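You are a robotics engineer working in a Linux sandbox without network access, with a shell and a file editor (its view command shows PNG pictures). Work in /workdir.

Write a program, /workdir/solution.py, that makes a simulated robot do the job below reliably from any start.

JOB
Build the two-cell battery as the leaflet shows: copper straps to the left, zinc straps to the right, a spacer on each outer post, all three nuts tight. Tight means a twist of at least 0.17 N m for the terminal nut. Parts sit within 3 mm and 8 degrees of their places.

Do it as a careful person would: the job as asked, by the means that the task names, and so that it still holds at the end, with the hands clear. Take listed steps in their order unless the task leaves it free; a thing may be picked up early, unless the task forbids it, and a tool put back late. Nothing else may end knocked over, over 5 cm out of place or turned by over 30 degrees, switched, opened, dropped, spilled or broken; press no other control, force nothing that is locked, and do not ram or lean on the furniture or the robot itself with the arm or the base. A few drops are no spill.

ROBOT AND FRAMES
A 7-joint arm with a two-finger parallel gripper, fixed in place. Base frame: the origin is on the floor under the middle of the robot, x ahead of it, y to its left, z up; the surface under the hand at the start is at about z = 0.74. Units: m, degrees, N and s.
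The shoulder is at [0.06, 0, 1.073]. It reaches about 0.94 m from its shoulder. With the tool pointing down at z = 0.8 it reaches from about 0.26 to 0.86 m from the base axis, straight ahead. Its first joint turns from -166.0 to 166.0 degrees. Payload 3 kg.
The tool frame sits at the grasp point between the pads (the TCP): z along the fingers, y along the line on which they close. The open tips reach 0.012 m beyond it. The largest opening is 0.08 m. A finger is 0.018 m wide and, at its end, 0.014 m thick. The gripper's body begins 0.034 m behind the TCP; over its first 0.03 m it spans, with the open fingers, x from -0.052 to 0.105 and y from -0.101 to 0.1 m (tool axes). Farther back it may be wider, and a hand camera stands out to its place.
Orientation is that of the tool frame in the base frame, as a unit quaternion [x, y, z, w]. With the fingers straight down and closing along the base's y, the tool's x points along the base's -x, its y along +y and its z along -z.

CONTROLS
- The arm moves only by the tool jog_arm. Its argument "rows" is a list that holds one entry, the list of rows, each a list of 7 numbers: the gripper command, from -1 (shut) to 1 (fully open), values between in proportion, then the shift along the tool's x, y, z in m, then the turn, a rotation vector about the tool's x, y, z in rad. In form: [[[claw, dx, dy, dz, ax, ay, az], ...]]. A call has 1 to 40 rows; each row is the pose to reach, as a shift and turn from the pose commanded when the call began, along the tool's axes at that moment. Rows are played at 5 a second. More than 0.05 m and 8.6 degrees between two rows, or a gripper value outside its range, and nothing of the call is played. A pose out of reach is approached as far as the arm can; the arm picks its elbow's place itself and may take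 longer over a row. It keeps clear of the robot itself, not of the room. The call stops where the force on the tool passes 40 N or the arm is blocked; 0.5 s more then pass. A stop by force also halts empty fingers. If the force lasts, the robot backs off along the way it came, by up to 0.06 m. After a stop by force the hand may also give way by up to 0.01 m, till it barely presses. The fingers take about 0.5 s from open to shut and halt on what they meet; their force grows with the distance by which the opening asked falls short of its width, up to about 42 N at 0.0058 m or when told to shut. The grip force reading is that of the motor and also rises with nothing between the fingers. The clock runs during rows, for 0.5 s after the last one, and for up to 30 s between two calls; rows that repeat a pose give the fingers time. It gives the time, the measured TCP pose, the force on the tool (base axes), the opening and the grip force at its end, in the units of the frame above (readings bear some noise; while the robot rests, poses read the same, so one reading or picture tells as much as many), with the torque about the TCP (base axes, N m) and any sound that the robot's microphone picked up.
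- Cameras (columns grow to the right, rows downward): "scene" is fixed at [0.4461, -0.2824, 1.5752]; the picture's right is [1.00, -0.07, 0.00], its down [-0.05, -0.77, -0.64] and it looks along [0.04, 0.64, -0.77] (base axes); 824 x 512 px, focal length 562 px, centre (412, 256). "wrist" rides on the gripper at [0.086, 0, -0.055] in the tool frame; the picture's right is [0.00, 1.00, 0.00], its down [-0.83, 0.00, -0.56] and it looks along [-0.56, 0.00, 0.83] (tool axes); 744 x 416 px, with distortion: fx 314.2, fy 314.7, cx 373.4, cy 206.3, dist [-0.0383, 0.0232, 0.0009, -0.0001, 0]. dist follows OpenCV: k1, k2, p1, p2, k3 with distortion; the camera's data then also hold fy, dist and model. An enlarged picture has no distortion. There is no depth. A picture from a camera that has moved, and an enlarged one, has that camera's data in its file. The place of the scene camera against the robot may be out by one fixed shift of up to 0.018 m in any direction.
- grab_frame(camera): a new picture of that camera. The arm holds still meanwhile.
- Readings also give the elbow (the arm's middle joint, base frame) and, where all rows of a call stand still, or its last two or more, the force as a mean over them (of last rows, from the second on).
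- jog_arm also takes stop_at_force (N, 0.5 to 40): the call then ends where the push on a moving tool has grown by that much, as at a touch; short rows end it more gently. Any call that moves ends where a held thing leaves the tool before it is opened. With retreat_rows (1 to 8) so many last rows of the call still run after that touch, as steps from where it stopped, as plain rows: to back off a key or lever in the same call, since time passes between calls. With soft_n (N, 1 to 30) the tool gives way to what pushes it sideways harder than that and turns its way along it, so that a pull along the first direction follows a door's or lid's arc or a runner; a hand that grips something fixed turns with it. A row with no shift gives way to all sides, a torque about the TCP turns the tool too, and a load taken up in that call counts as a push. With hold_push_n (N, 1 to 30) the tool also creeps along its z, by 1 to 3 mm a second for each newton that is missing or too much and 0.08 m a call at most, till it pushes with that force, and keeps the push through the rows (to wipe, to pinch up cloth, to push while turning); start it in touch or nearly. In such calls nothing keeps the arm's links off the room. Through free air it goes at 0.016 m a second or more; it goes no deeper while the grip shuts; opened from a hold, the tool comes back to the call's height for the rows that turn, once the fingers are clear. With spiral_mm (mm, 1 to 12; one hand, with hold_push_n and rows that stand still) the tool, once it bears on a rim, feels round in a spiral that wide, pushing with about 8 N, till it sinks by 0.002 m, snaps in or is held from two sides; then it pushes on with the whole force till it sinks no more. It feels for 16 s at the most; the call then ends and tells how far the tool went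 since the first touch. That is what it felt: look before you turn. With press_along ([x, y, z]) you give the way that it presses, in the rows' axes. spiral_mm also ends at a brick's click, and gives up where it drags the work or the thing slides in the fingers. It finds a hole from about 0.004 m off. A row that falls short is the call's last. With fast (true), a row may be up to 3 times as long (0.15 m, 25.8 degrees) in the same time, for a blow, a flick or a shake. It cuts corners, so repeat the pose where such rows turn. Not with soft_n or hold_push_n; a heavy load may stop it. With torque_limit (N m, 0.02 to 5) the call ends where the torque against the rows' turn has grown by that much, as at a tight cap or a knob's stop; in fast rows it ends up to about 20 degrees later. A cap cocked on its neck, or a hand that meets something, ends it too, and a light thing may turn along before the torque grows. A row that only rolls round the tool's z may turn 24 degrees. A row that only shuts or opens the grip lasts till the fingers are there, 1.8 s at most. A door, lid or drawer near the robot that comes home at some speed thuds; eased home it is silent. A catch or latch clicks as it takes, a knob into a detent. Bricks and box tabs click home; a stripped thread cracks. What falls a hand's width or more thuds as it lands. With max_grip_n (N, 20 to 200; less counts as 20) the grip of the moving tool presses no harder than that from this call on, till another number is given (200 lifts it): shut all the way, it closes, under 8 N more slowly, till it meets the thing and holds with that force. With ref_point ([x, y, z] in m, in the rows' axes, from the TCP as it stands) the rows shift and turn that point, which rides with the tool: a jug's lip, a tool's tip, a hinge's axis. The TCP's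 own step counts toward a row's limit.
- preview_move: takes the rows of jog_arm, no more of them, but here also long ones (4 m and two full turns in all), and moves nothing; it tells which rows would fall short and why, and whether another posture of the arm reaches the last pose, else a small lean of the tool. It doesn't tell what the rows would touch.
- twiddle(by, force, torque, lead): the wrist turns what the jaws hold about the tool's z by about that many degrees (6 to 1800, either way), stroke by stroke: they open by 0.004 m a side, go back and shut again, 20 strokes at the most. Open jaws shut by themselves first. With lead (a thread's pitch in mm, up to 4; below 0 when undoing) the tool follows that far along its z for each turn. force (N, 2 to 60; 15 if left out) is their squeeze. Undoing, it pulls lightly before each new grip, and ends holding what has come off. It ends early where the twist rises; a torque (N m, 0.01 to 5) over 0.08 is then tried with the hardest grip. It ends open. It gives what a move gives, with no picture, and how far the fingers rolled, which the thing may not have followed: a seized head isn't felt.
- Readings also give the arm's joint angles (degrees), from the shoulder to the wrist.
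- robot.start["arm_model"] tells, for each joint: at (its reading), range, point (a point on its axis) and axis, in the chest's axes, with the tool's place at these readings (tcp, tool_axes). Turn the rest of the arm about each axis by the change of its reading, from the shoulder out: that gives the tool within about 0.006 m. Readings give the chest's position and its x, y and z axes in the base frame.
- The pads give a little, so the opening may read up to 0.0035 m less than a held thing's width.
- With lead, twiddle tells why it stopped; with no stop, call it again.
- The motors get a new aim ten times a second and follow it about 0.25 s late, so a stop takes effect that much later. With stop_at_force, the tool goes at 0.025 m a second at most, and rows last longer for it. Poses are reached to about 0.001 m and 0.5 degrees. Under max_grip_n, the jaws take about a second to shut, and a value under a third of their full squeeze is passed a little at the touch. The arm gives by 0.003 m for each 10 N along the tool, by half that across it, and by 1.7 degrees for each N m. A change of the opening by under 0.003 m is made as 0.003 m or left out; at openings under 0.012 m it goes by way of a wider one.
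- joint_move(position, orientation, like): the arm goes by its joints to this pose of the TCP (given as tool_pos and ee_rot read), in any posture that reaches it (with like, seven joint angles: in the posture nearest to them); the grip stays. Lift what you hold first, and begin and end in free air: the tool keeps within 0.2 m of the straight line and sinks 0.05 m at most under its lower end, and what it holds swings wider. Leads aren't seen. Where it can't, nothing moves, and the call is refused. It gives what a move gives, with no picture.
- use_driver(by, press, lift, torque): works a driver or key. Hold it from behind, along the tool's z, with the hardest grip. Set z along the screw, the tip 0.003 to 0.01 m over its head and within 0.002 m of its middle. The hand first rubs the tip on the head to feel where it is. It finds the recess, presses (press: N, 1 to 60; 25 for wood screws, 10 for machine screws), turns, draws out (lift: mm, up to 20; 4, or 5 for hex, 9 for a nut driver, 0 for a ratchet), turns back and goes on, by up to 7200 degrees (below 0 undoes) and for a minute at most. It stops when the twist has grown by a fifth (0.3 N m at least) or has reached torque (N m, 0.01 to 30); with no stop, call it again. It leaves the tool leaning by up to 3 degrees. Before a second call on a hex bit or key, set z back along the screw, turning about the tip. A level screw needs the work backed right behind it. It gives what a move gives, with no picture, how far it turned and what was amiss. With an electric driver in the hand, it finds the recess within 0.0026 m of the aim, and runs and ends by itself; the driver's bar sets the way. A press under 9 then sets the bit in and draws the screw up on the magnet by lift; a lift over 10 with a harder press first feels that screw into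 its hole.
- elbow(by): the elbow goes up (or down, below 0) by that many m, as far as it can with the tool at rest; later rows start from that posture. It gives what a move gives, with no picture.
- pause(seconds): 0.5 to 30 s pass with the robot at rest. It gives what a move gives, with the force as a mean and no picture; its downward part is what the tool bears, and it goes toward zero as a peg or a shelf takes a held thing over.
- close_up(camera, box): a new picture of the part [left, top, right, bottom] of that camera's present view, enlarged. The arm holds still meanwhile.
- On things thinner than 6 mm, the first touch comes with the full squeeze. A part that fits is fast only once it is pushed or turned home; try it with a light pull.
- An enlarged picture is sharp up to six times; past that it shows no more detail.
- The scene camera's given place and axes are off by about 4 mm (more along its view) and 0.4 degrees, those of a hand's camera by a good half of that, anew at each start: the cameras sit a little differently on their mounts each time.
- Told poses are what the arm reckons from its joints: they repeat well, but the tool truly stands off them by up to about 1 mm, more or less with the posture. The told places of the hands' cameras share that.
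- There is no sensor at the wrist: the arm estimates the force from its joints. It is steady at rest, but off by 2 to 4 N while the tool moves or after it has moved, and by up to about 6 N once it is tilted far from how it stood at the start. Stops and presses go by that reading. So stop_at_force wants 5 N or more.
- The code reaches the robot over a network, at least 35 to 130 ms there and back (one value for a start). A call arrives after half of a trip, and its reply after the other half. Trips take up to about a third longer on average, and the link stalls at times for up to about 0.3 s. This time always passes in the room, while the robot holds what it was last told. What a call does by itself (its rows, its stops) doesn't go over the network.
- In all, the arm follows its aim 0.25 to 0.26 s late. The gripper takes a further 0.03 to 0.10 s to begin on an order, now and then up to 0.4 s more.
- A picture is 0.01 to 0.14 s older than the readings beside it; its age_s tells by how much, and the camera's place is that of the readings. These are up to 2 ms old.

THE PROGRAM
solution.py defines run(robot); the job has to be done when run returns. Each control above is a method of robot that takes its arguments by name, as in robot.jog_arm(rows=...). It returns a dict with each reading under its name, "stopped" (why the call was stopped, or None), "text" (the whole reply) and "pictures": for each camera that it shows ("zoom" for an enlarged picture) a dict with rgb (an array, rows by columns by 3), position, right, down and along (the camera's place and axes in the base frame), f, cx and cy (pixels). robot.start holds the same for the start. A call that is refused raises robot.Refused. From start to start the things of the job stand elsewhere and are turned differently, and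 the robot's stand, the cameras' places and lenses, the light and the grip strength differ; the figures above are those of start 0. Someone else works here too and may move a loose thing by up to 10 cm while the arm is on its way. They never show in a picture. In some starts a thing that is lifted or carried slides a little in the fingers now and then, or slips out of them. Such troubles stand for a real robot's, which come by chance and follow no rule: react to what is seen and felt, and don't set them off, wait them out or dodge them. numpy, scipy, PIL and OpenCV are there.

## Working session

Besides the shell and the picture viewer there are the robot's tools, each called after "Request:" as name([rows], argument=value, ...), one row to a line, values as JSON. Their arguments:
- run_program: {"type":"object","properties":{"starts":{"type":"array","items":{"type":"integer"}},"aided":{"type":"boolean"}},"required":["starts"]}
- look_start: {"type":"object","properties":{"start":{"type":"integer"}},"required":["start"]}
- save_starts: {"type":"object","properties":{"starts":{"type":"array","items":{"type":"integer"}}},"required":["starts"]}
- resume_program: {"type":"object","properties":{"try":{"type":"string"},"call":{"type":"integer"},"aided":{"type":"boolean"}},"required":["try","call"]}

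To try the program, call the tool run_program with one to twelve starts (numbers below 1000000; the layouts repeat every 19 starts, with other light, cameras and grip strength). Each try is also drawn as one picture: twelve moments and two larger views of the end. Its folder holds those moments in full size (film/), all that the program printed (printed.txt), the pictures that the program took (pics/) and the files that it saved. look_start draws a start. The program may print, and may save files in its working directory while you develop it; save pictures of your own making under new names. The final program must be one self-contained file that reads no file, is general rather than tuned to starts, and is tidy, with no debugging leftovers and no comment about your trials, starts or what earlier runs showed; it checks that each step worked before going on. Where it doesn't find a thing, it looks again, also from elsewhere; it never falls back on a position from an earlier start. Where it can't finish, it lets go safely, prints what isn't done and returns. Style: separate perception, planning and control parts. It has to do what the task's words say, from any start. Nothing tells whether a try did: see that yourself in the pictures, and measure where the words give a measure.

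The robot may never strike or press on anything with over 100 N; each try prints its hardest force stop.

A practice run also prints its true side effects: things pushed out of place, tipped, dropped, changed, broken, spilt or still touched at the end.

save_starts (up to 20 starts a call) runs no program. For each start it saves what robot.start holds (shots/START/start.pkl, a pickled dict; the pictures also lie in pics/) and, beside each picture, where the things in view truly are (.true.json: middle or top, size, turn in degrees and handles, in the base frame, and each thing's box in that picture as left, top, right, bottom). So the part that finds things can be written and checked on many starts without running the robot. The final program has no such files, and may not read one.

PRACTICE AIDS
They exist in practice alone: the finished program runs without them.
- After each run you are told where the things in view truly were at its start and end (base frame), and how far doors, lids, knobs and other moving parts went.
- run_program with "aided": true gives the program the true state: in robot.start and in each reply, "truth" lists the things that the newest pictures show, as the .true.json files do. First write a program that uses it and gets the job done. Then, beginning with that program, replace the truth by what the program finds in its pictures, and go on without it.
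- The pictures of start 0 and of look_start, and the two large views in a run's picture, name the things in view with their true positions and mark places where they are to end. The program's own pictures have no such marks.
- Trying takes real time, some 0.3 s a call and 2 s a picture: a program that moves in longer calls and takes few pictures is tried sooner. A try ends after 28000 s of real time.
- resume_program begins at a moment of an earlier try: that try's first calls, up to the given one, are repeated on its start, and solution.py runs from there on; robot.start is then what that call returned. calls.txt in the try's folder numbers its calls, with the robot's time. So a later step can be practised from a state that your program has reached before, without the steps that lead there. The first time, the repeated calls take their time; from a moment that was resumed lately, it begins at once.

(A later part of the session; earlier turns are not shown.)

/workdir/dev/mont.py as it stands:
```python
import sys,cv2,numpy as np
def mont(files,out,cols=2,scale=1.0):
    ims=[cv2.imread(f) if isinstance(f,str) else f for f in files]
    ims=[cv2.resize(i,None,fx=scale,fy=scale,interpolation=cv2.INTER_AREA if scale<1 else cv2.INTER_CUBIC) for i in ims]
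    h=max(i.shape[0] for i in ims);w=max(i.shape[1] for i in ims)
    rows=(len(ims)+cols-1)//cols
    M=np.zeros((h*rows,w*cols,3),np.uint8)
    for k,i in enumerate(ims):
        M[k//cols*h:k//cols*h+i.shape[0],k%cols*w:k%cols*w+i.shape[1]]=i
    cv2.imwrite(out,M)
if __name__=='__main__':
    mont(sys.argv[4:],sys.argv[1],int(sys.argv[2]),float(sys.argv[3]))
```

View /tmp/a.png

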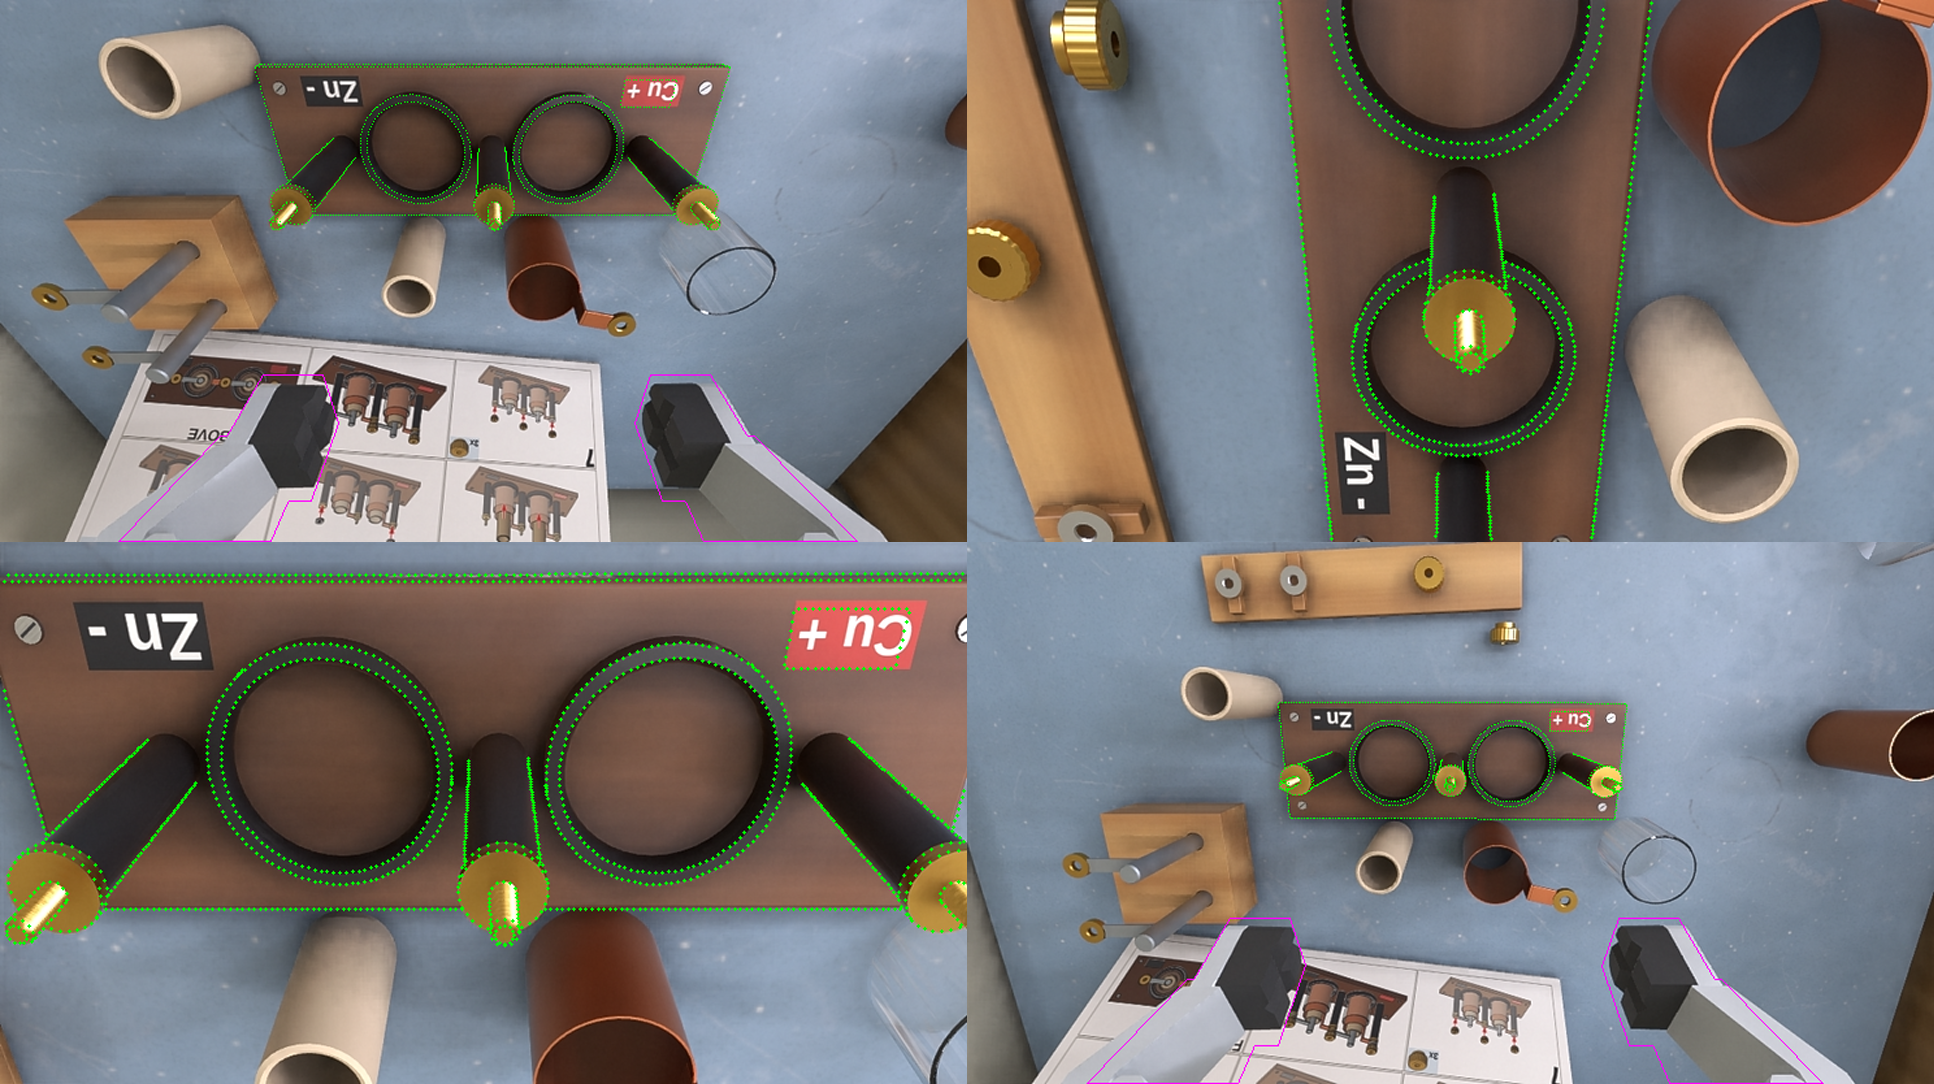

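```bash
cd /workdir; ls; ls dev dev/src runs; nproc; free -g; cat dev/build.py dev/tools.py
```

```text
dev
pics
runs
shots
solution.py
start0
dev:
__pycache__
build.py
geo.py
lib.py
main.py
mont.py
src
tools.py

dev/src:
10_geometry.py
20_shapes.py
30_vision.py

runs:
002_start0
004_start0
005_start9
006_start0
007_start0
008_start0
009_start1
009_start12
009_start14
009_start5
009_start7
009_start9
2
               total        used        free      shared  buff/cache   available
Mem:               3           0           3           0           0           3
Swap:              0           0           0
import glob
src=''.join(open(f).read() for f in sorted(glob.glob('/workdir/dev/src/*.py'))).rstrip()+'\n'
open('/workdir/dev/main.py','w').write(src)
import sys,pickle,cv2,numpy as np,glob,time
sys.path.insert(0,'/workdir/dev')
import build
import main as M
from main import *
from mont import mont
np.set_printoptions(precision=4,suppress=True,linewidth=160)
def fingers_of(T,w):
    out=[]
    for s in(1,-1):
        for lo,hi in(((-.0095,0,-.008),(.0095,.0145,.0125)),):
            out.append(apply(T,grid([lo[0],hi[0]],s*(w/2+np.array([lo[1],hi[1]])),[lo[2],hi[2]])))
        out.append(apply(T,np.r_[grid([-.0095,.0095],s*(w/2+np.array([.005,.016])),[-.004]),grid([-.011,.011],s*(w/2+np.array([.008,.028])),[-.045])]))
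    return out
def lv(name,cam):
    p=pickle.load(open(name+'.pkl','rb')); p['rgb']=cv2.imread(name+'.png')[:,:,::-1].copy()
    T=pose(p['tp'],p['tR']); v=View(p,cam,fingers_of(T,p['w'])); v.truth=p['truth']; v.tool=T; v.w=p['w']; return v
def draw(v,items,mask=True,gain=1.0):
    im=np.clip(v.rgb[:,:,::-1]*gain,0,255).astype(np.uint8).copy()
    if mask:
        cs,_=cv2.findContours(v.hidden,0,1); cv2.drawContours(im,cs,-1,(255,0,255),1)
    for shape,T in items:
        P,t,_=visible_edges(shape,T,v,())
        for u,w in v.project(P)[0]: cv2.circle(im,(int(round(u)),int(round(w))),0 if v.f<400 else 1,(0,255,0),-1)
    return im
NAMES={'battery jar':JAR,'copper sleeve':SLEEVE,'porous pot':POT,'zinc rod':ROD,'spacer washer':SPACER,'terminal nut':NUT,'parts board':BOARD,'rod block':BLOCK}
def true_pose(t):
    s=NAMES[t['name']]; c=np.array(t['centre']); y=t['yaw']; c[2]=t['foot_top_z'][0]
    if s is SLEEVE: c=c+.01725*heading(y); y+=180
    if s is ROD: c=c-.026*heading(y)
    return s,pose(c,turn(UP,y))
```

```bash
cd /workdir; cat dev/src/10_geometry.py dev/src/20_shapes.py
```

```text
"""Builds the two-cell battery: jars, copper sleeves, pots, spacers, zinc rods, nuts.

Every thing is described by a few tubes and boxes. Perception matches the edges of
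these shapes to pictures of the wrist camera, planning picks grasps and regrasps that
keep the hand clear of them, and control carries the moves out and checks each step.
Lengths are in metres, angles in degrees, poses are 4 x 4 matrices.
"""
import itertools
from dataclasses import dataclass, field
from functools import cached_property

import cv2
import numpy as np
from scipy.optimize import least_squares
from scipy.spatial.transform import Rotation

# ======================================================================================
# Geometry
# ======================================================================================

EX, EY, UP = np.eye(3)


def unit(v):
    return v / np.maximum(np.linalg.norm(v, axis=-1, keepdims=True), 1e-12)


def heading(angle):
    a = np.radians(angle)
    return np.stack([np.cos(a), np.sin(a), np.zeros_like(a)], axis=-1)


def bearing(v):
    return np.degrees(np.arctan2(v[..., 1], v[..., 0]))


def wrap(angle, middle=0.0):
    return (angle - middle + 180.0) % 360.0 - 180.0 + middle


def turn(axis, angle):
    """Rotation matrices about an axis, for one angle or an array of them."""
    return Rotation.from_rotvec(np.multiply.outer(np.radians(angle), axis)).as_matrix()


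def pose(position=(0.0, 0.0, 0.0), rotation=np.eye(3)):
    position, rotation = np.asarray(position, float), np.asarray(rotation, float)
    T = np.zeros(np.broadcast_shapes(position.shape[:-1], rotation.shape[:-2]) + (4, 4))
    T[..., :3, :3], T[..., :3, 3], T[..., 3, 3] = rotation, position, 1.0
    return T


def invert(T):
    return np.linalg.inv(T)


def apply(T, points):
    """Points (n, 3), or one point, carried by one pose or by a stack of poses."""
    points = np.asarray(points, T.dtype)
    if points.ndim == 1:
        return T[..., :3, :3] @ points + T[..., :3, 3]
    return points @ np.swapaxes(T[..., :3, :3], -1, -2) + T[..., None, :3, 3]


def shifted(T, offset):
    return pose(T[..., :3, 3] + offset, T[..., :3, :3])


def at_height(T, z):
    return shifted(T, UP * (z - T[2, 3]))


def lean(T):
    """Angle between the z axis of a pose and the upward direction."""
    return np.degrees(np.arccos(np.clip(T[..., 2, 2], -1.0, 1.0)))


def span(a, b):
    return np.linalg.norm((np.asarray(a) - b)[..., :2], axis=-1)


def grid(*axes):
    return np.stack(np.meshgrid(*axes, indexing="ij"), axis=-1).reshape(-1, len(axes))


def steps(low, high, step):
    return np.linspace(low, high, int(np.ceil((high - low) / step - 1e-9)) + 1)


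# ======================================================================================
# The shapes of the kit
# ======================================================================================

@dataclass
class Tube:
    """Upright tube, or a solid cylinder if it has no bore. A floor closes the bore."""
    material: str
    radius: float
    low: float
    high: float
    bore: float = 0.0
    floor: float = 0.0
    x: float = 0.0
    bevel: float = 0.0

    def distance(self, p):
        """Signed distance to the outer hull."""
        side = np.hypot(p[..., 0] - self.x, p[..., 1]) - self.radius
        end = np.maximum(self.low - p[..., 2], p[..., 2] - self.high)
        outside = np.hypot(np.maximum(side, 0), np.maximum(end, 0))
        return outside + np.minimum(np.maximum(side, end), 0)

    def hides(self, p):
        if self.material == "glass":
            return np.zeros(p.shape[:-1], bool)
        r, z = np.hypot(p[..., 0] - self.x, p[..., 1]), p[..., 2]
        wall = (r > self.bore) | (z < self.low + self.floor)
        return wall & (r < self.radius) & (z > self.low) & (z < self.high)

    def ring(self, radius, z, count):
        out = heading(np.arange(count) * 360.0 / count)
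        return out * radius + [self.x, 0.0, z], out

    def edges(self, step):
        """Rows of point, tangent and the normals of the two faces that meet there."""
        rows = []
        for z, face in ((self.high, UP), (self.low, -UP)):
            is_open = self.bore and (face[2] > 0 or not self.floor)
            rims = [(self.radius - self.bevel, z, 1, 0)]
            rims += [(self.bore, z, 1, 0)] if is_open else []
            rims += [(self.radius, z - face[2] * self.bevel, 0, 1)] if self.bevel else []
            for radius, level, on_face, on_side in rims:
                p, out = self.ring(radius, level, max(12, int(6.3 * radius / step)))
                flat = np.broadcast_to(face, p.shape)
                first = flat if on_face else unit(flat + out)
                plain = radius == self.radius
                second = out if on_side or plain else first
                rows.append(np.stack([p, np.cross(UP, out), first, second], axis=1))
        return np.concatenate(rows)

    def outline(self, eye, step):
        """The two lines along which the side is seen edge-on, for one eye or many."""
        to_eye = (eye - [self.x, 0.0, 0.0]) * [1, 1, 0]
        far = np.maximum(np.linalg.norm(to_eye, axis=-1, keepdims=True), 1e-6)
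        c = np.minimum(self.radius / far, 1.0)
        toward, across = to_eye / far * c, np.cross(UP, to_eye / far) * np.sqrt(1 - c * c)
        count = int((self.high - self.low) / step)
        z = self.low + (self.high - self.low) * (np.arange(count) + 0.5) / max(count, 1)
        axis = np.outer(z, UP) + [self.x, 0.0, 0.0]
        return np.concatenate([axis + self.radius * (toward + s * across)[..., None, :]
                               for s in (1, -1)], axis=-2)

    def faces(self, step):
        """Rows of point and normal, spread over the outside."""
        rows = []
        if self.radius - self.bore > 0.004:
            for z, face in ((self.high, UP), (self.low, -UP)):
                p, _ = self.ring((self.radius + self.bore) / 2, z, 6)
                rows.append(np.stack([p, np.broadcast_to(face, p.shape)], axis=1))
        count = int((self.high - self.low) / step)
        for k in range(count):
            z = self.low + (self.high - self.low) * (k + 0.5) / count
            rows.append(np.stack(self.ring(self.radius, z, 6), axis=1))
        return np.concatenate(rows) if rows else np.zeros((0, 2, 3))

    def hull(self, step):
        count = max(8, int(6.3 * self.radius / step))
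        return np.concatenate([self.ring(self.radius, z, count)[0]
                               for z in steps(self.low, self.high, step)])


@dataclass
class Box:
    material: str
    low: tuple
    high: tuple

    def distance(self, p):
        q = np.maximum(np.subtract(self.low, p), np.subtract(p, self.high))
        return np.linalg.norm(np.maximum(q, 0), axis=-1) + np.minimum(q.max(axis=-1), 0)

    def hides(self, p):
        return ((p > self.low) & (p < self.high)).all(axis=-1)

    def edges(self, step):
        rows, axes = [], np.eye(3)
        for a, sb, sc in itertools.product(range(3), (-1, 1), (-1, 1)):
            b, c = (a + 1) % 3, (a + 2) % 3
            count = int((self.high[a] - self.low[a]) / step)
            for k in range(count):
                p = np.where(sb * axes[b] + sc * axes[c] > 0, self.high, self.low)
                p[a] += (self.high[a] - self.low[a]) * (k + 0.5) / count
                rows.append([p, axes[a], sb * axes[b], sc * axes[c]])
        return np.array(rows).reshape(-1, 4, 3)

    def outline(self, eye, step):
        return np.zeros(eye.shape[:-1] + (0, 3))

    def faces(self, step):
        size = np.subtract(self.high, self.low)
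        thin = size.argmin()
        counts = np.where(np.arange(3) == thin, 1, np.clip(size / step, 1, 4).astype(int))
        p = self.low + size * grid(*[(np.arange(n) + 0.5) / n for n in counts])
        normal = np.broadcast_to(np.eye(3)[thin], p.shape)
        return np.concatenate([np.stack([p + s * normal * size / 2, s * normal], axis=1)
                               for s in (1, -1)])

    def hull(self, step):
        p = grid(*[steps(a, b, step) for a, b in zip(self.low, self.high)])
        return p[self.distance(p) > -1e-6]


@dataclass(eq=False)
class Shape:
    """A rigid thing: origin under its axis, z up, x toward its strap if it has one.

    The first piece is the body. Fine edges are sampled at the given step.
    """
    name: str
    pieces: list
    step: float
    lug: Tube = None

    @property
    def body(self):
        return self.pieces[0]

    @cached_property
    def middle(self):
        if isinstance(self.body, Tube):
            return UP * (self.body.low + self.body.high) / 2
        return np.add(self.body.low, self.body.high) / 2

    @cached_property
    def hull(self):
        return np.concatenate([piece.hull(4 * self.step) for piece in self.pieces])

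    @cached_property
    def size(self):
        return np.linalg.norm(self.hull - self.middle, axis=1).max()

    @cached_property
    def fine_edges(self):
        return self.exposed(np.concatenate([p.edges(self.step) for p in self.pieces]))

    @cached_property
    def coarse_edges(self):
        return self.exposed(np.concatenate([p.edges(4 * self.step) for p in self.pieces]))

    @cached_property
    def patches(self):
        """For each material, points on the outside with their normals."""
        found = {}
        for piece in self.pieces:
            found.setdefault(piece.material, []).append(piece.faces(10 * self.step))
        return {m: self.exposed(np.concatenate(rows)) for m, rows in found.items()}

    def exposed(self, rows):
        return rows[~self.hides(rows[:, 0] + 2e-4 * (rows[:, -1] + rows[:, -2] * (
            rows.shape[1] > 2)))]

    def hides(self, p):
        return np.any([piece.hides(p) for piece in self.pieces], axis=0)

    def distance(self, p):
        return np.min([piece.distance(p) for piece in self.pieces], axis=0)


def lug_at(top):
    return Tube("brass", 0.009, top - 0.004, top, bore=0.0042, x=STRAP_REACH)


TABLE_Z = 0.74
POST_PITCH, STRAP_REACH = 0.100, 0.050
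BASE_TOP, SEAT_TOP, FLANGE_TOP, STUD_TOP = 0.012, 0.022, 0.102, 0.122

SLEEVE_LUG, ROD_LUG = lug_at(0.090), lug_at(0.090)
JAR = Shape("jar", [Tube("glass", 0.0295, 0.0, 0.058, bore=0.0275, floor=0.004)], 0.002)
SLEEVE = Shape("copper sleeve", [
    Tube("copper", 0.0245, 0.0, 0.070, bore=0.0235),
    Box("copper", (0.0235, -0.006, 0.070), (0.0250, 0.006, 0.0885)),
    Box("copper", (0.0235, -0.006, 0.0870), (0.0420, 0.006, 0.0885)),
    SLEEVE_LUG], 0.0015, lug=SLEEVE_LUG)
POT = Shape("porous pot", [Tube("clay", 0.017, 0.0, 0.082, bore=0.014, floor=0.004)], 0.0015)
ROD = Shape("zinc rod", [
    Tube("steel", 0.007, 0.0, 0.105, bevel=0.001),
    Box("steel", (0.006, -0.005, 0.0873), (0.042, 0.005, 0.0887)),
    ROD_LUG], 0.0012, lug=ROD_LUG)
SPACER = Shape("spacer", [Tube("steel", 0.010, 0.0, 0.004, bore=0.0042)], 0.0008)
NUT = Shape("nut", [
    Tube("brass", 0.0113, 0.004, 0.014, bore=0.0033, bevel=0.0009),
    Tube("brass", 0.008, 0.0, 0.004, bore=0.0033)], 0.0008)

POST_PIECES = [Tube("brass", 0.010, FLANGE_TOP - 0.004, FLANGE_TOP),
               Tube("brass", 0.003, FLANGE_TOP, STUD_TOP, bevel=0.001),
               Tube("black", 0.009, BASE_TOP, FLANGE_TOP - 0.004)]
POST = Shape("post", POST_PIECES, 0.0008)
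BASE = Shape("base", [
    Box("dark wood", (-0.145, -0.050, 0.0), (0.145, 0.050, BASE_TOP)),
    Box("red", (-0.114, -0.043, BASE_TOP), (-0.082, -0.027, BASE_TOP + 0.0002)),
    *[Tube("black", 0.036, BASE_TOP, SEAT_TOP, bore=0.032, x=x) for x in (-0.05, 0.05)],
    *[Tube(t.material, t.radius, t.low, t.high, x=x * POST_PITCH, bevel=t.bevel)
      for t in POST_PIECES for x in (-1, 0, 1)]], 0.002)
BOARD = Shape("parts board", [
    Box("wood", (-0.125, -0.024, 0.0), (0.125, 0.024, 0.008)),
    *[Box("wood", (x - 0.005, -0.020, 0.008), (x + 0.005, 0.020, 0.016))
      for x in (0.05, 0.10)]], 0.003)
BLOCK = Shape("rod block", [Box("wood", (-0.05, -0.05, 0.0), (0.05, 0.05, 0.04))], 0.003)
```

```bash
cd /workdir; cat dev/src/30_vision.py; cat dev/lib.py; cat dev/mont.py
```

```text
# ======================================================================================
# Perception: pictures, and matching shapes to them
# ======================================================================================

# Materials as middle and spread of log(R/G), log(B/G), under the light in which the
# table top has the colour TABLE_TINT.
TABLE_TINT = np.array([-0.22, 0.14])
TINTS = {
    "table": (-0.22, 0.14, 0.10, 0.10),
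    "brass": (0.27, -1.00, 0.16, 0.40),
    "copper": (0.62, -0.38, 0.25, 0.22),
    "clay": (0.10, -0.22, 0.10, 0.14),
    "steel": (-0.02, -0.02, 0.10, 0.12),
    "wood": (0.34, -0.55, 0.12, 0.20),
    "dark wood": (0.42, -0.20, 0.18, 0.14),
    "red": (1.05, 0.00, 0.35, 0.18),
    "paper": (0.02, -0.02, 0.07, 0.07),
}
DIRECTIONS = 8


class Camera:
    """What has been learnt about the wrist camera: its seat and its colour cast."""

    def __init__(self):
        self.seat = pose()
        self.cast = np.zeros(2)


class View:
    """One undistorted picture. Hidden marks the pixels that the fingers cover."""

    def __init__(self, picture, camera, fingers=()):
        self.rgb = np.asarray(picture["rgb"], np.uint8)
        axes = np.column_stack([picture["right"], picture["down"], picture["along"]])
        self.told = pose(picture["position"], Rotation.from_matrix(axes).as_matrix())
        self.f = float(picture["f"])
        self.centre = np.array([picture["cx"], picture["cy"]], np.float32) - 0.5
        self.camera = camera
        self.height, self.width = self.rgb.shape[:2]
        self.hidden = np.zeros((self.height, self.width), np.uint8)
        for corners in fingers:
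            uv = np.clip(self.project(corners)[0], -1e4, 1e4).astype(np.int32)
            cv2.fillConvexPoly(self.hidden, cv2.convexHull(uv), 1)
        self.maps = {}

    @property
    def pose(self):
        return self.told @ self.camera.seat

    @property
    def eye(self):
        return self.pose[:3, 3]

    def pixels(self, local):
        depth = np.maximum(local[..., 2], 1e-3)
        return local[..., :2] * (self.f / depth)[..., None] + self.centre, depth

    def project(self, points):
        return self.pixels(apply(invert(self.pose), points))

    def cells(self, uv):
        """Flat pixel indices, and whether the scene shows there."""
        u, v = np.rint(uv[..., 0]), np.rint(uv[..., 1])
        inside = (u >= 2) & (u < self.width - 2) & (v >= 2) & (v < self.height - 2)
        index = np.where(inside, v * self.width + u, 0).astype(np.int32)
        return index, inside & (self.hidden.ravel()[index] == 0)

    @cached_property
    def logs(self):
        return np.log(cv2.GaussianBlur(self.rgb.astype(np.float32), (0, 0), 0.7) + 8.0)

    @cached_property
    def tint(self):
        return cv2.GaussianBlur(self.logs[..., ::2] - self.logs[..., 1:2], (0, 0), 0.7)

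    @cached_property
    def slopes(self):
        """Colour gradients along u and v, in units of the picture's own noise."""
        channels = np.dstack([self.logs.mean(axis=2), self.tint])
        du, dv = (cv2.Sobel(channels, cv2.CV_32F, *d, scale=0.125) for d in ((1, 0), (0, 1)))
        noise = np.median(np.linalg.norm(du[::3, ::3], axis=2))
        return du / (2.5 * noise + 0.004), dv / (2.5 * noise + 0.004)

    def edge_strength(self, du, dv, nu, nv):
        across = np.linalg.norm(du * nu + dv * nv, axis=-1)
        along = np.linalg.norm(du * nv - dv * nu, axis=-1)
        return np.maximum(across - along, 0.0)

    def edge_map(self, spread):
        """For each direction of an edge's normal: is there one within spread pixels?"""
        if spread not in self.maps:
            disc = cv2.getStructuringElement(cv2.MORPH_ELLIPSE, (2 * spread + 1,) * 2)
            layers = []
            for nu, nv, _ in heading(np.arange(DIRECTIONS) * 180.0 / DIRECTIONS).tolist():
                strength = self.edge_strength(*self.slopes, nu, nv)
                layer = cv2.dilate(strength ** 2 / (strength ** 2 + 4.0), disc)
                layers.append(cv2.GaussianBlur(layer, (0, 0), 0.5 * spread + 0.3) * 255)
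            self.maps[spread] = np.array(layers).astype(np.uint8).reshape(DIRECTIONS, -1)
        return self.maps[spread]

    def likeness(self, material):
        """How much each pixel looks like the material, from 0 to 255."""
        if material not in self.maps:
            off = (self.tint - self.camera.cast - TINTS[material][:2]) / TINTS[material][2:]
            self.maps[material] = (255 / (1 + (off ** 2).sum(axis=2) ** 2 / 4)).astype(np.uint8)
        return self.maps[material]

    def forget(self):
        """Frees what was computed from the picture."""
        self.maps = {}
        for name in ("logs", "tint", "slopes"):
            self.__dict__.pop(name, None)


@dataclass
class Fit:
    pose: np.ndarray
    quality: float
    seen: float


def visible_edges(shape, T, view, others):
    """Points and tangents, in the base frame, of the edges that the view shows."""
    eye = apply(invert(T), view.eye)
    rows = shape.fine_edges
    rays = unit(eye - rows[:, 0])
    rows = rows[np.einsum("nkc,nc->nk", rows[:, 2:], rays).max(axis=1) > 0.05]
    sides = np.concatenate([piece.outline(eye, shape.step) for piece in shape.pieces])
    points = apply(T, np.concatenate([rows[:, 0], sides]))
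    tangents = np.concatenate([rows[:, 1], np.tile(UP, (len(sides), 1))]) @ T[:3, :3].T
    shown = view.cells(view.project(points)[0])[1]
    total = len(points)
    points, tangents = points[shown], tangents[shown]
    march = np.concatenate([np.arange(0.0012, 0.02, 0.0008), np.arange(0.02, 0.13, 0.002)])
    way = points[:, None] + unit(view.eye - points)[:, None] * march[:, None]
    free = np.ones(len(points), bool)
    for other, place in [(shape, T), *others]:
        if len(points) and np.linalg.norm(way[:, ::8] - apply(place, other.middle),
                                          axis=-1).min() < other.size + 0.01:
            free &= ~other.hides(apply(invert(place), way)).any(axis=1)
    return points[free], tangents[free], free.sum() / max(total, 1)


def edge_candidates(view, points, tangents, pivot, reach, keep=5):
    """Looks across each edge point for edges in the picture.

    Gives their offsets and weights, the size of a pixel, and how a small shift and a
    turn about the pivot move the point across its edge. All lengths are metres there.
    """
    uv, depth = view.project(points)
    along = unit(view.project(points + 1e-4 * tangents)[0] - uv)
    normal = np.column_stack([along[:, 1], -along[:, 0]])
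    pixel = depth / view.f
    slant = -np.einsum("nc,nc->n", normal, uv - view.centre) / view.f
    across = np.column_stack([normal, slant]) @ view.pose[:3, :3].T
    jacobian = np.hstack([across, np.cross(points - pivot, across)])
    half = int(np.clip(reach / np.median(pixel), 3, 90))
    offsets = np.arange(-half, half + 1, dtype=np.float32)
    where = (uv[:, None] + normal[:, None] * offsets[:, None]).astype(np.float32)
    du, dv = (cv2.remap(s, where, None, cv2.INTER_LINEAR) for s in view.slopes)
    strength = view.edge_strength(du, dv, normal[:, None, :1], normal[:, None, 1:])
    strength *= view.cells(where)[1]
    a, b, c = strength[:, :-2], strength[:, 1:-1], strength[:, 2:]
    weight = np.where((b > a) & (b >= c), b ** 2 / (b ** 2 + 2.0), 0.0)
    exact = offsets[1:-1] + np.clip(0.5 * (a - c) / np.minimum(a - 2 * b + c, -1e-6), -1, 1)
    best = np.argsort(-weight, axis=1)[:, :keep]
    return (np.take_along_axis(exact, best, 1) * pixel[:, None],
            np.take_along_axis(weight, best, 1), pixel, jacobian)


def fit_shape(shape, guess, views, slack, reach, frame=np.eye(3), others=(), pivot=None):
    """Moves a shape till its edges lie on those of the pictures.

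    Slack holds the expected errors of the guess: three shifts and three turns along the
    axes of the frame, about the pivot. Reach is how far off an edge may be at first.
    """
    pivot = shape.middle if pivot is None else pivot
    root = np.kron(np.eye(2), frame) * np.r_[slack[:3], np.radians(slack[3:])]
    prior = np.linalg.inv(root @ root.T)
    random = np.random.default_rng(0)
    T, moved, quality, seen = guess, np.zeros(6), 0.0, 0.0
    for width, starts in ((reach, 40), (reach / 2.5, 12), (reach / 6, 1), (0.0, 0)):
        centre = apply(T, pivot)
        edges = [(v, *visible_edges(shape, T, v, others)) for v in views]
        found = [edge_candidates(v, p, t, centre, width) for v, p, t, _ in edges if len(p) > 5]
        if not found:
            return Fit(guess, 0.0, 0.0)
        offset, weight, pixel, J = (np.concatenate(column) for column in zip(*found))
        sharp = np.hypot(0.6 * pixel, 0.00008)[:, None]
        if not starts:
            quality = (weight * np.exp(-0.125 * (offset / sharp) ** 2)).max(axis=1).mean()
            seen = sum(share for *_, share in edges)
            break
        x = random.normal(size=(starts, 6)) @ root.T
        x *= np.minimum(1.0, 0.4 * width / np.sqrt(((x @ J.T) ** 2).mean(axis=1)))[:, None]
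        x[0] = 0.0
        for blur in width * np.array([0.25, 0.17, 0.12, 0.08, 0.05, 0.03, 0.015, 0.0, 0.0]):
            sigma = np.hypot(sharp, blur)
            miss = offset - (x @ J.T)[..., None]
            vote = weight * np.exp(-0.5 * (miss / sigma) ** 2)
            mass = vote.sum(axis=2) + 0.15
            scale = 0.3 / (mass * sigma[:, 0] ** 2)
            H = np.einsum("kn,ni,nj->kij", (mass - 0.15) * scale, J, J, optimize=True) + prior
            g = ((vote * miss).sum(axis=2) * scale) @ J - (x + moved) @ prior
            x += np.linalg.solve(H, g[..., None])[..., 0]
        cost = 0.5 * np.einsum("ki,ij,kj->k", x + moved, prior, x + moved)
        step = x[np.argmax(0.3 * np.log(mass).sum(axis=1) - cost)]
        moved += step
        R = Rotation.from_rotvec(step[3:]).as_matrix()
        T = pose(centre + step[:3] - R @ centre, R) @ T
    return Fit(T, float(quality), float(seen))


import numpy as np, cv2, pickle
from scipy.spatial.transform import Rotation as Rot
def down(psi, tilt=0.0):
    """tool pointing down, camera looking along azimuth psi (deg); tilt>0 swings fingers toward psi"""
    R0=np.diag([-1.,1,-1])
    return Rot.from_euler('z',psi,degrees=True).as_matrix()@Rot.from_euler('y',-tilt,degrees=True).as_matrix()@R0
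def claw(w): return float(np.clip(w/0.04-1,-1,1))
class Arm:
    def __init__(s,robot):
        s.robot=robot; s.g=1.0; s.n=0; s.log=[]; s.truth=None; s.take(robot.start)
        if s.r['width']<0.07: s.g=-1.0
    def take(s,r):
        s.r=r; s.p=np.array(r['tool_pos']); s.R=Rot.from_quat(r['ee_rot']).as_matrix(); return r
    def rows(s,p,R,step=0.04,ang=8.0,g=None,hold=0):
        d=s.R.T@(np.array(p)-s.p); rv=Rot.from_matrix(s.R.T@R).as_rotvec()
        n=max(1,int(np.ceil(max(np.linalg.norm(d)/step,np.degrees(np.linalg.norm(rv))/ang))))
        if g is not None: s.g=g
        return [[s.g,*map(float,d*k/n),*map(float,rv*k/n)] for k in list(range(1,n+1))+[n]*hold]
    def go(s,p,R=None,step=0.04,ang=8.0,g=None,hold=1,**kw):
        R=s.R if R is None else R
        while True:
            rows=s.rows(p,R,step,ang,g,hold)
            r=s.take(s.robot.jog_arm(rows=[rows[:40]],**kw))
            if len(rows)<=40+hold or r['stopped']: break
        e=s.p-p
        print('go t=%.1f'%r['t'],np.round(p,4),'err mm',np.round(e*1e3,1),'ang %.2f'%np.degrees(Rot.from_matrix(s.R.T@R).magnitude()),'F',r['wrist_force'],'w',r['width'],r['grip_force'],'j',r['joint angles'],r['stopped'],[k for k in r if k not in STD], list(r['pictures']))
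        return r
    def grip(s,g,**kw):
        s.g=g
        r=s.take(s.robot.jog_arm(rows=[[[g,0,0,0,0,0,0]]],**kw)); print('grip',g,r['t'],r['width'],r['grip_force'],r['wrist_force'],r['stopped']); return r
    def pic(s,name,box=None,cam='wrist'):
        r=s.robot.grab_frame(camera=cam) if box is None else s.robot.close_up(camera=cam,box=[float(b) for b in box])
        p=dict(r['pictures'][cam if box is None else 'zoom']); p['tp']=s.p.copy(); p['tR']=s.R.copy(); p['truth']=r.get('truth'); p['w']=s.r['width']
        cv2.imwrite(name+'.png',p['rgb'][:,:,::-1]); q=dict(p); del q['rgb']; pickle.dump(q,open(name+'.pkl','wb'))
        return p
    def zoom(s,name,P,rad,cam='wrist'):
        if cam=='wrist':
            c=s.p+s.R@[.086,0,-.055]; M=s.R@np.array([[0,1,0],[-.8264,0,-.563],[-.563,0,.8264]]).T; f,cx,cy=314.2,373.4,206.3; W,H=744,416
        else:
            q=s.robot.start['pictures']['scene']; c=q['position']; M=np.c_[q['right'],q['down'],q['along']]; f,cx,cy=q['f'],q['cx'],q['cy']; W,H=824,512
        x=M.T@(np.array(P)-c); u=f*x[0]/x[2]+cx; v=f*x[1]/x[2]+cy; r=f*rad/x[2]
        return s.pic(name,[max(0,u-r),max(0,v-r),min(W,u+r),min(H,v+r)],cam)
STD={'stopped','text','t','tool_pos','ee_rot','wrist_force','moment','width','grip_force','joint angles','elbow','chest position','chest axes','pictures','truth','scene','wrist'}
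def load(name):
    p=pickle.load(open(name+'.pkl','rb')); p['rgb']=cv2.imread(name+'.png')[:,:,::-1].copy(); return p
def proj(p,P):
    M=np.c_[p['right'],p['down'],p['along']]; x=(np.array(P)-p['position'])@M
    a=x[...,:2]/x[...,2:]
    if 'dist' in p:
        k1,k2,p1,p2,k3=p['dist']; r2=(a**2).sum(-1,keepdims=True); X,Y=a[...,:1],a[...,1:]
        a=a*(1+k1*r2+k2*r2*r2)+np.concatenate([2*p1*X*Y+p2*(r2+2*X*X),p1*(r2+2*Y*Y)+2*p2*X*Y],-1)
    return a*[p['f'],p.get('fy',p['f'])]+[p['cx'],p['cy']]
def ray(p,uv):
    K=np.array([[p['f'],0,p['cx']],[0,p.get('fy',p['f']),p['cy']],[0,0,1]])
    a=cv2.undistortPoints(np.array(uv,float).reshape(-1,1,2),K,np.array(p.get('dist',np.zeros(5)))).reshape(-1,2)
    return (np.c_[a,np.ones(len(a))]@np.c_[p['right'],p['down'],p['along']].T).squeeze()
def onz(p,uv,z):
    d=ray(p,uv); return p['position']+d*((z-p['position'][2])/d[...,2:])
import sys,cv2,numpy as np
def mont(files,out,cols=2,scale=1.0):
    ims=[cv2.imread(f) if isinstance(f,str) else f for f in files]
    ims=[cv2.resize(i,None,fx=scale,fy=scale,interpolation=cv2.INTER_AREA if scale<1 else cv2.INTER_CUBIC) for i in ims]
    h=max(i.shape[0] for i in ims);w=max(i.shape[1] for i in ims)
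    rows=(len(ims)+cols-1)//cols
    M=np.zeros((h*rows,w*cols,3),np.uint8)
    for k,i in enumerate(ims):
        M[k//cols*h:k//cols*h+i.shape[0],k%cols*w:k%cols*w+i.shape[1]]=i
    cv2.imwrite(out,M)
if __name__=='__main__':
    mont(sys.argv[4:],sys.argv[1],int(sys.argv[2]),float(sys.argv[3]))
```

```bash
cd /workdir; ls runs/009_start1 runs/006_start0 runs/004_start0 runs/005_start9 | head -300 | tr '\n' ' '; python dev/mont.py /tmp/a.png 2 1 runs/009_start1/over.png runs/009_start1/sv{0,1,2,3,4}.png
```

```text
runs/004_start0: b0.pkl b0.png b0l.pkl b0l.png b0m.pkl b0m.png b0r.pkl b0r.png b1.pkl b1.png b1l.pkl b1l.png b1m.pkl b1m.png b1r.pkl b1r.png b2.pkl b2.png b2l.pkl b2l.png b2m.pkl b2m.png b2r.pkl b2r.png b3.pkl b3.png b3l.pkl b3l.png b3m.pkl b3m.png b3r.pkl b3r.png b4.pkl b4.png b4l.pkl b4l.png b4m.pkl b4m.png b4r.pkl b4r.png calls.txt film film.png hand.pkl hand.png hand2.pkl hand2.png jar0.pkl jar0.png jar0z.pkl jar0z.png nut0.pkl nut0.png nut0z.pkl nut0z.png pics printed.txt rod0.pkl rod0.png rod0z.pkl rod0z.png rod1.pkl rod1.png rod1z.pkl rod1z.png sl0.pkl sl0.png sl0z.pkl sl0z.png sl1.pkl sl1.png sl1z.pkl sl1z.png solution.py wa0.pkl wa0.png wa0z.pkl wa0z.png  runs/005_start9: calls.txt film film.png log.txt m0.pkl m0.png m1.pkl m1.png n0.pkl n0.png n1.pkl n1.png n2.pkl n2.png ns.pkl ns.png ns2.pkl ns2.png pics printed.txt solution.py  runs/006_start0: calls.txt film film.png jar0_after.pkl jar0_after.png jar0_held.pkl jar0_held.png jar0_in.pkl jar0_in.png jar0_over.pkl jar0_over.png jar0_pre.pkl jar0_pre.png jar0_sc.pkl jar0_sc.png jar1_after.pkl jar1_after.png jar1_held.pkl jar1_held.png jar1_in.pkl jar1_in.png jar1_over.pkl jar1_over.png jar1_pre.pkl jar1_pre.png jar1_sc.pkl jar1_sc.png l2.txt log.txt nut_held.pkl nut_held.png nut_over.pkl nut_over.png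 nut_pre.pkl nut_pre.png pics pot0_after.pkl pot0_after.png pot0_held.pkl pot0_held.png pot0_in.pkl pot0_in.png pot0_over.pkl pot0_over.png pot0_pre.pkl pot0_pre.png pot0_sc.pkl pot0_sc.png pot1_after.pkl pot1_after.png pot1_held.pkl pot1_held.png pot1_in.pkl pot1_in.png pot1_over.pkl pot1_over.png pot1_pre.pkl pot1_pre.png pot1_sc.pkl pot1_sc.png printed.txt rod0_after.pkl rod0_after.png rod0_held.pkl rod0_held.png rod0_in.pkl rod0_in.png rod0_over.pkl rod0_over.png rod0_pre.pkl rod0_pre.png rod0_sc.pkl rod0_sc.png rod1_after.pkl rod1_after.png rod1_held.pkl rod1_held.png rod1_in.pkl rod1_in.png rod1_over.pkl rod1_over.png rod1_pre.pkl rod1_pre.png rod1_sc.pkl rod1_sc.png sl0_after.pkl sl0_after.png sl0_held.pkl sl0_held.png sl0_in.pkl sl0_in.png sl0_over.pkl sl0_over.png sl0_pre.pkl sl0_pre.png sl0_sc.pkl sl0_sc.png sl1_after.pkl sl1_after.png sl1_held.pkl sl1_held.png sl1_in.pkl sl1_in.png sl1_over.pkl sl1_over.png sl1_pre.pkl sl1_pre.png sl1_sc.pkl sl1_sc.png solution.py wa0_after.pkl wa0_after.png wa0_held.pkl wa0_held.png wa0_in.pkl wa0_in.png wa0_over.pkl wa0_over.png wa0_pre.pkl wa0_pre.png wa0_sc.pkl wa0_sc.png wa1_after.pkl wa1_after.png wa1_held.pkl wa1_held.png wa1_in.pkl wa1_in.png wa1_over.pkl wa1_over.png wa1_pre.pkl wa1_pre.png wa1_sc.pkl wa1_sc.png  runs/009_start1: cal0.pkl cal0.png cal1.pkl cal1.png cal2.pkl cal2.png calls.txt calz0.pkl calz0.png calz1.pkl calz1.png calz2.pkl calz2.png film film.png log.txt over.pkl over.png p_jar_0.pkl p_jar_0.png p_nut_0.pkl p_nut_0.png p_nut_14.pkl p_nut_14.png p_pot_0.pkl p_pot_0.png p_rod_0.pkl p_rod_0.png p_sleeve_0.pkl p_sleeve_0.png p_washer_0.pkl p_washer_0.png pics printed.txt solution.py sv0.pkl sv0.png sv1.pkl sv1.png sv2.pkl sv2.png sv3.pkl sv3.png sv4.pkl sv4.png sv5.pkl sv5.png 
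```

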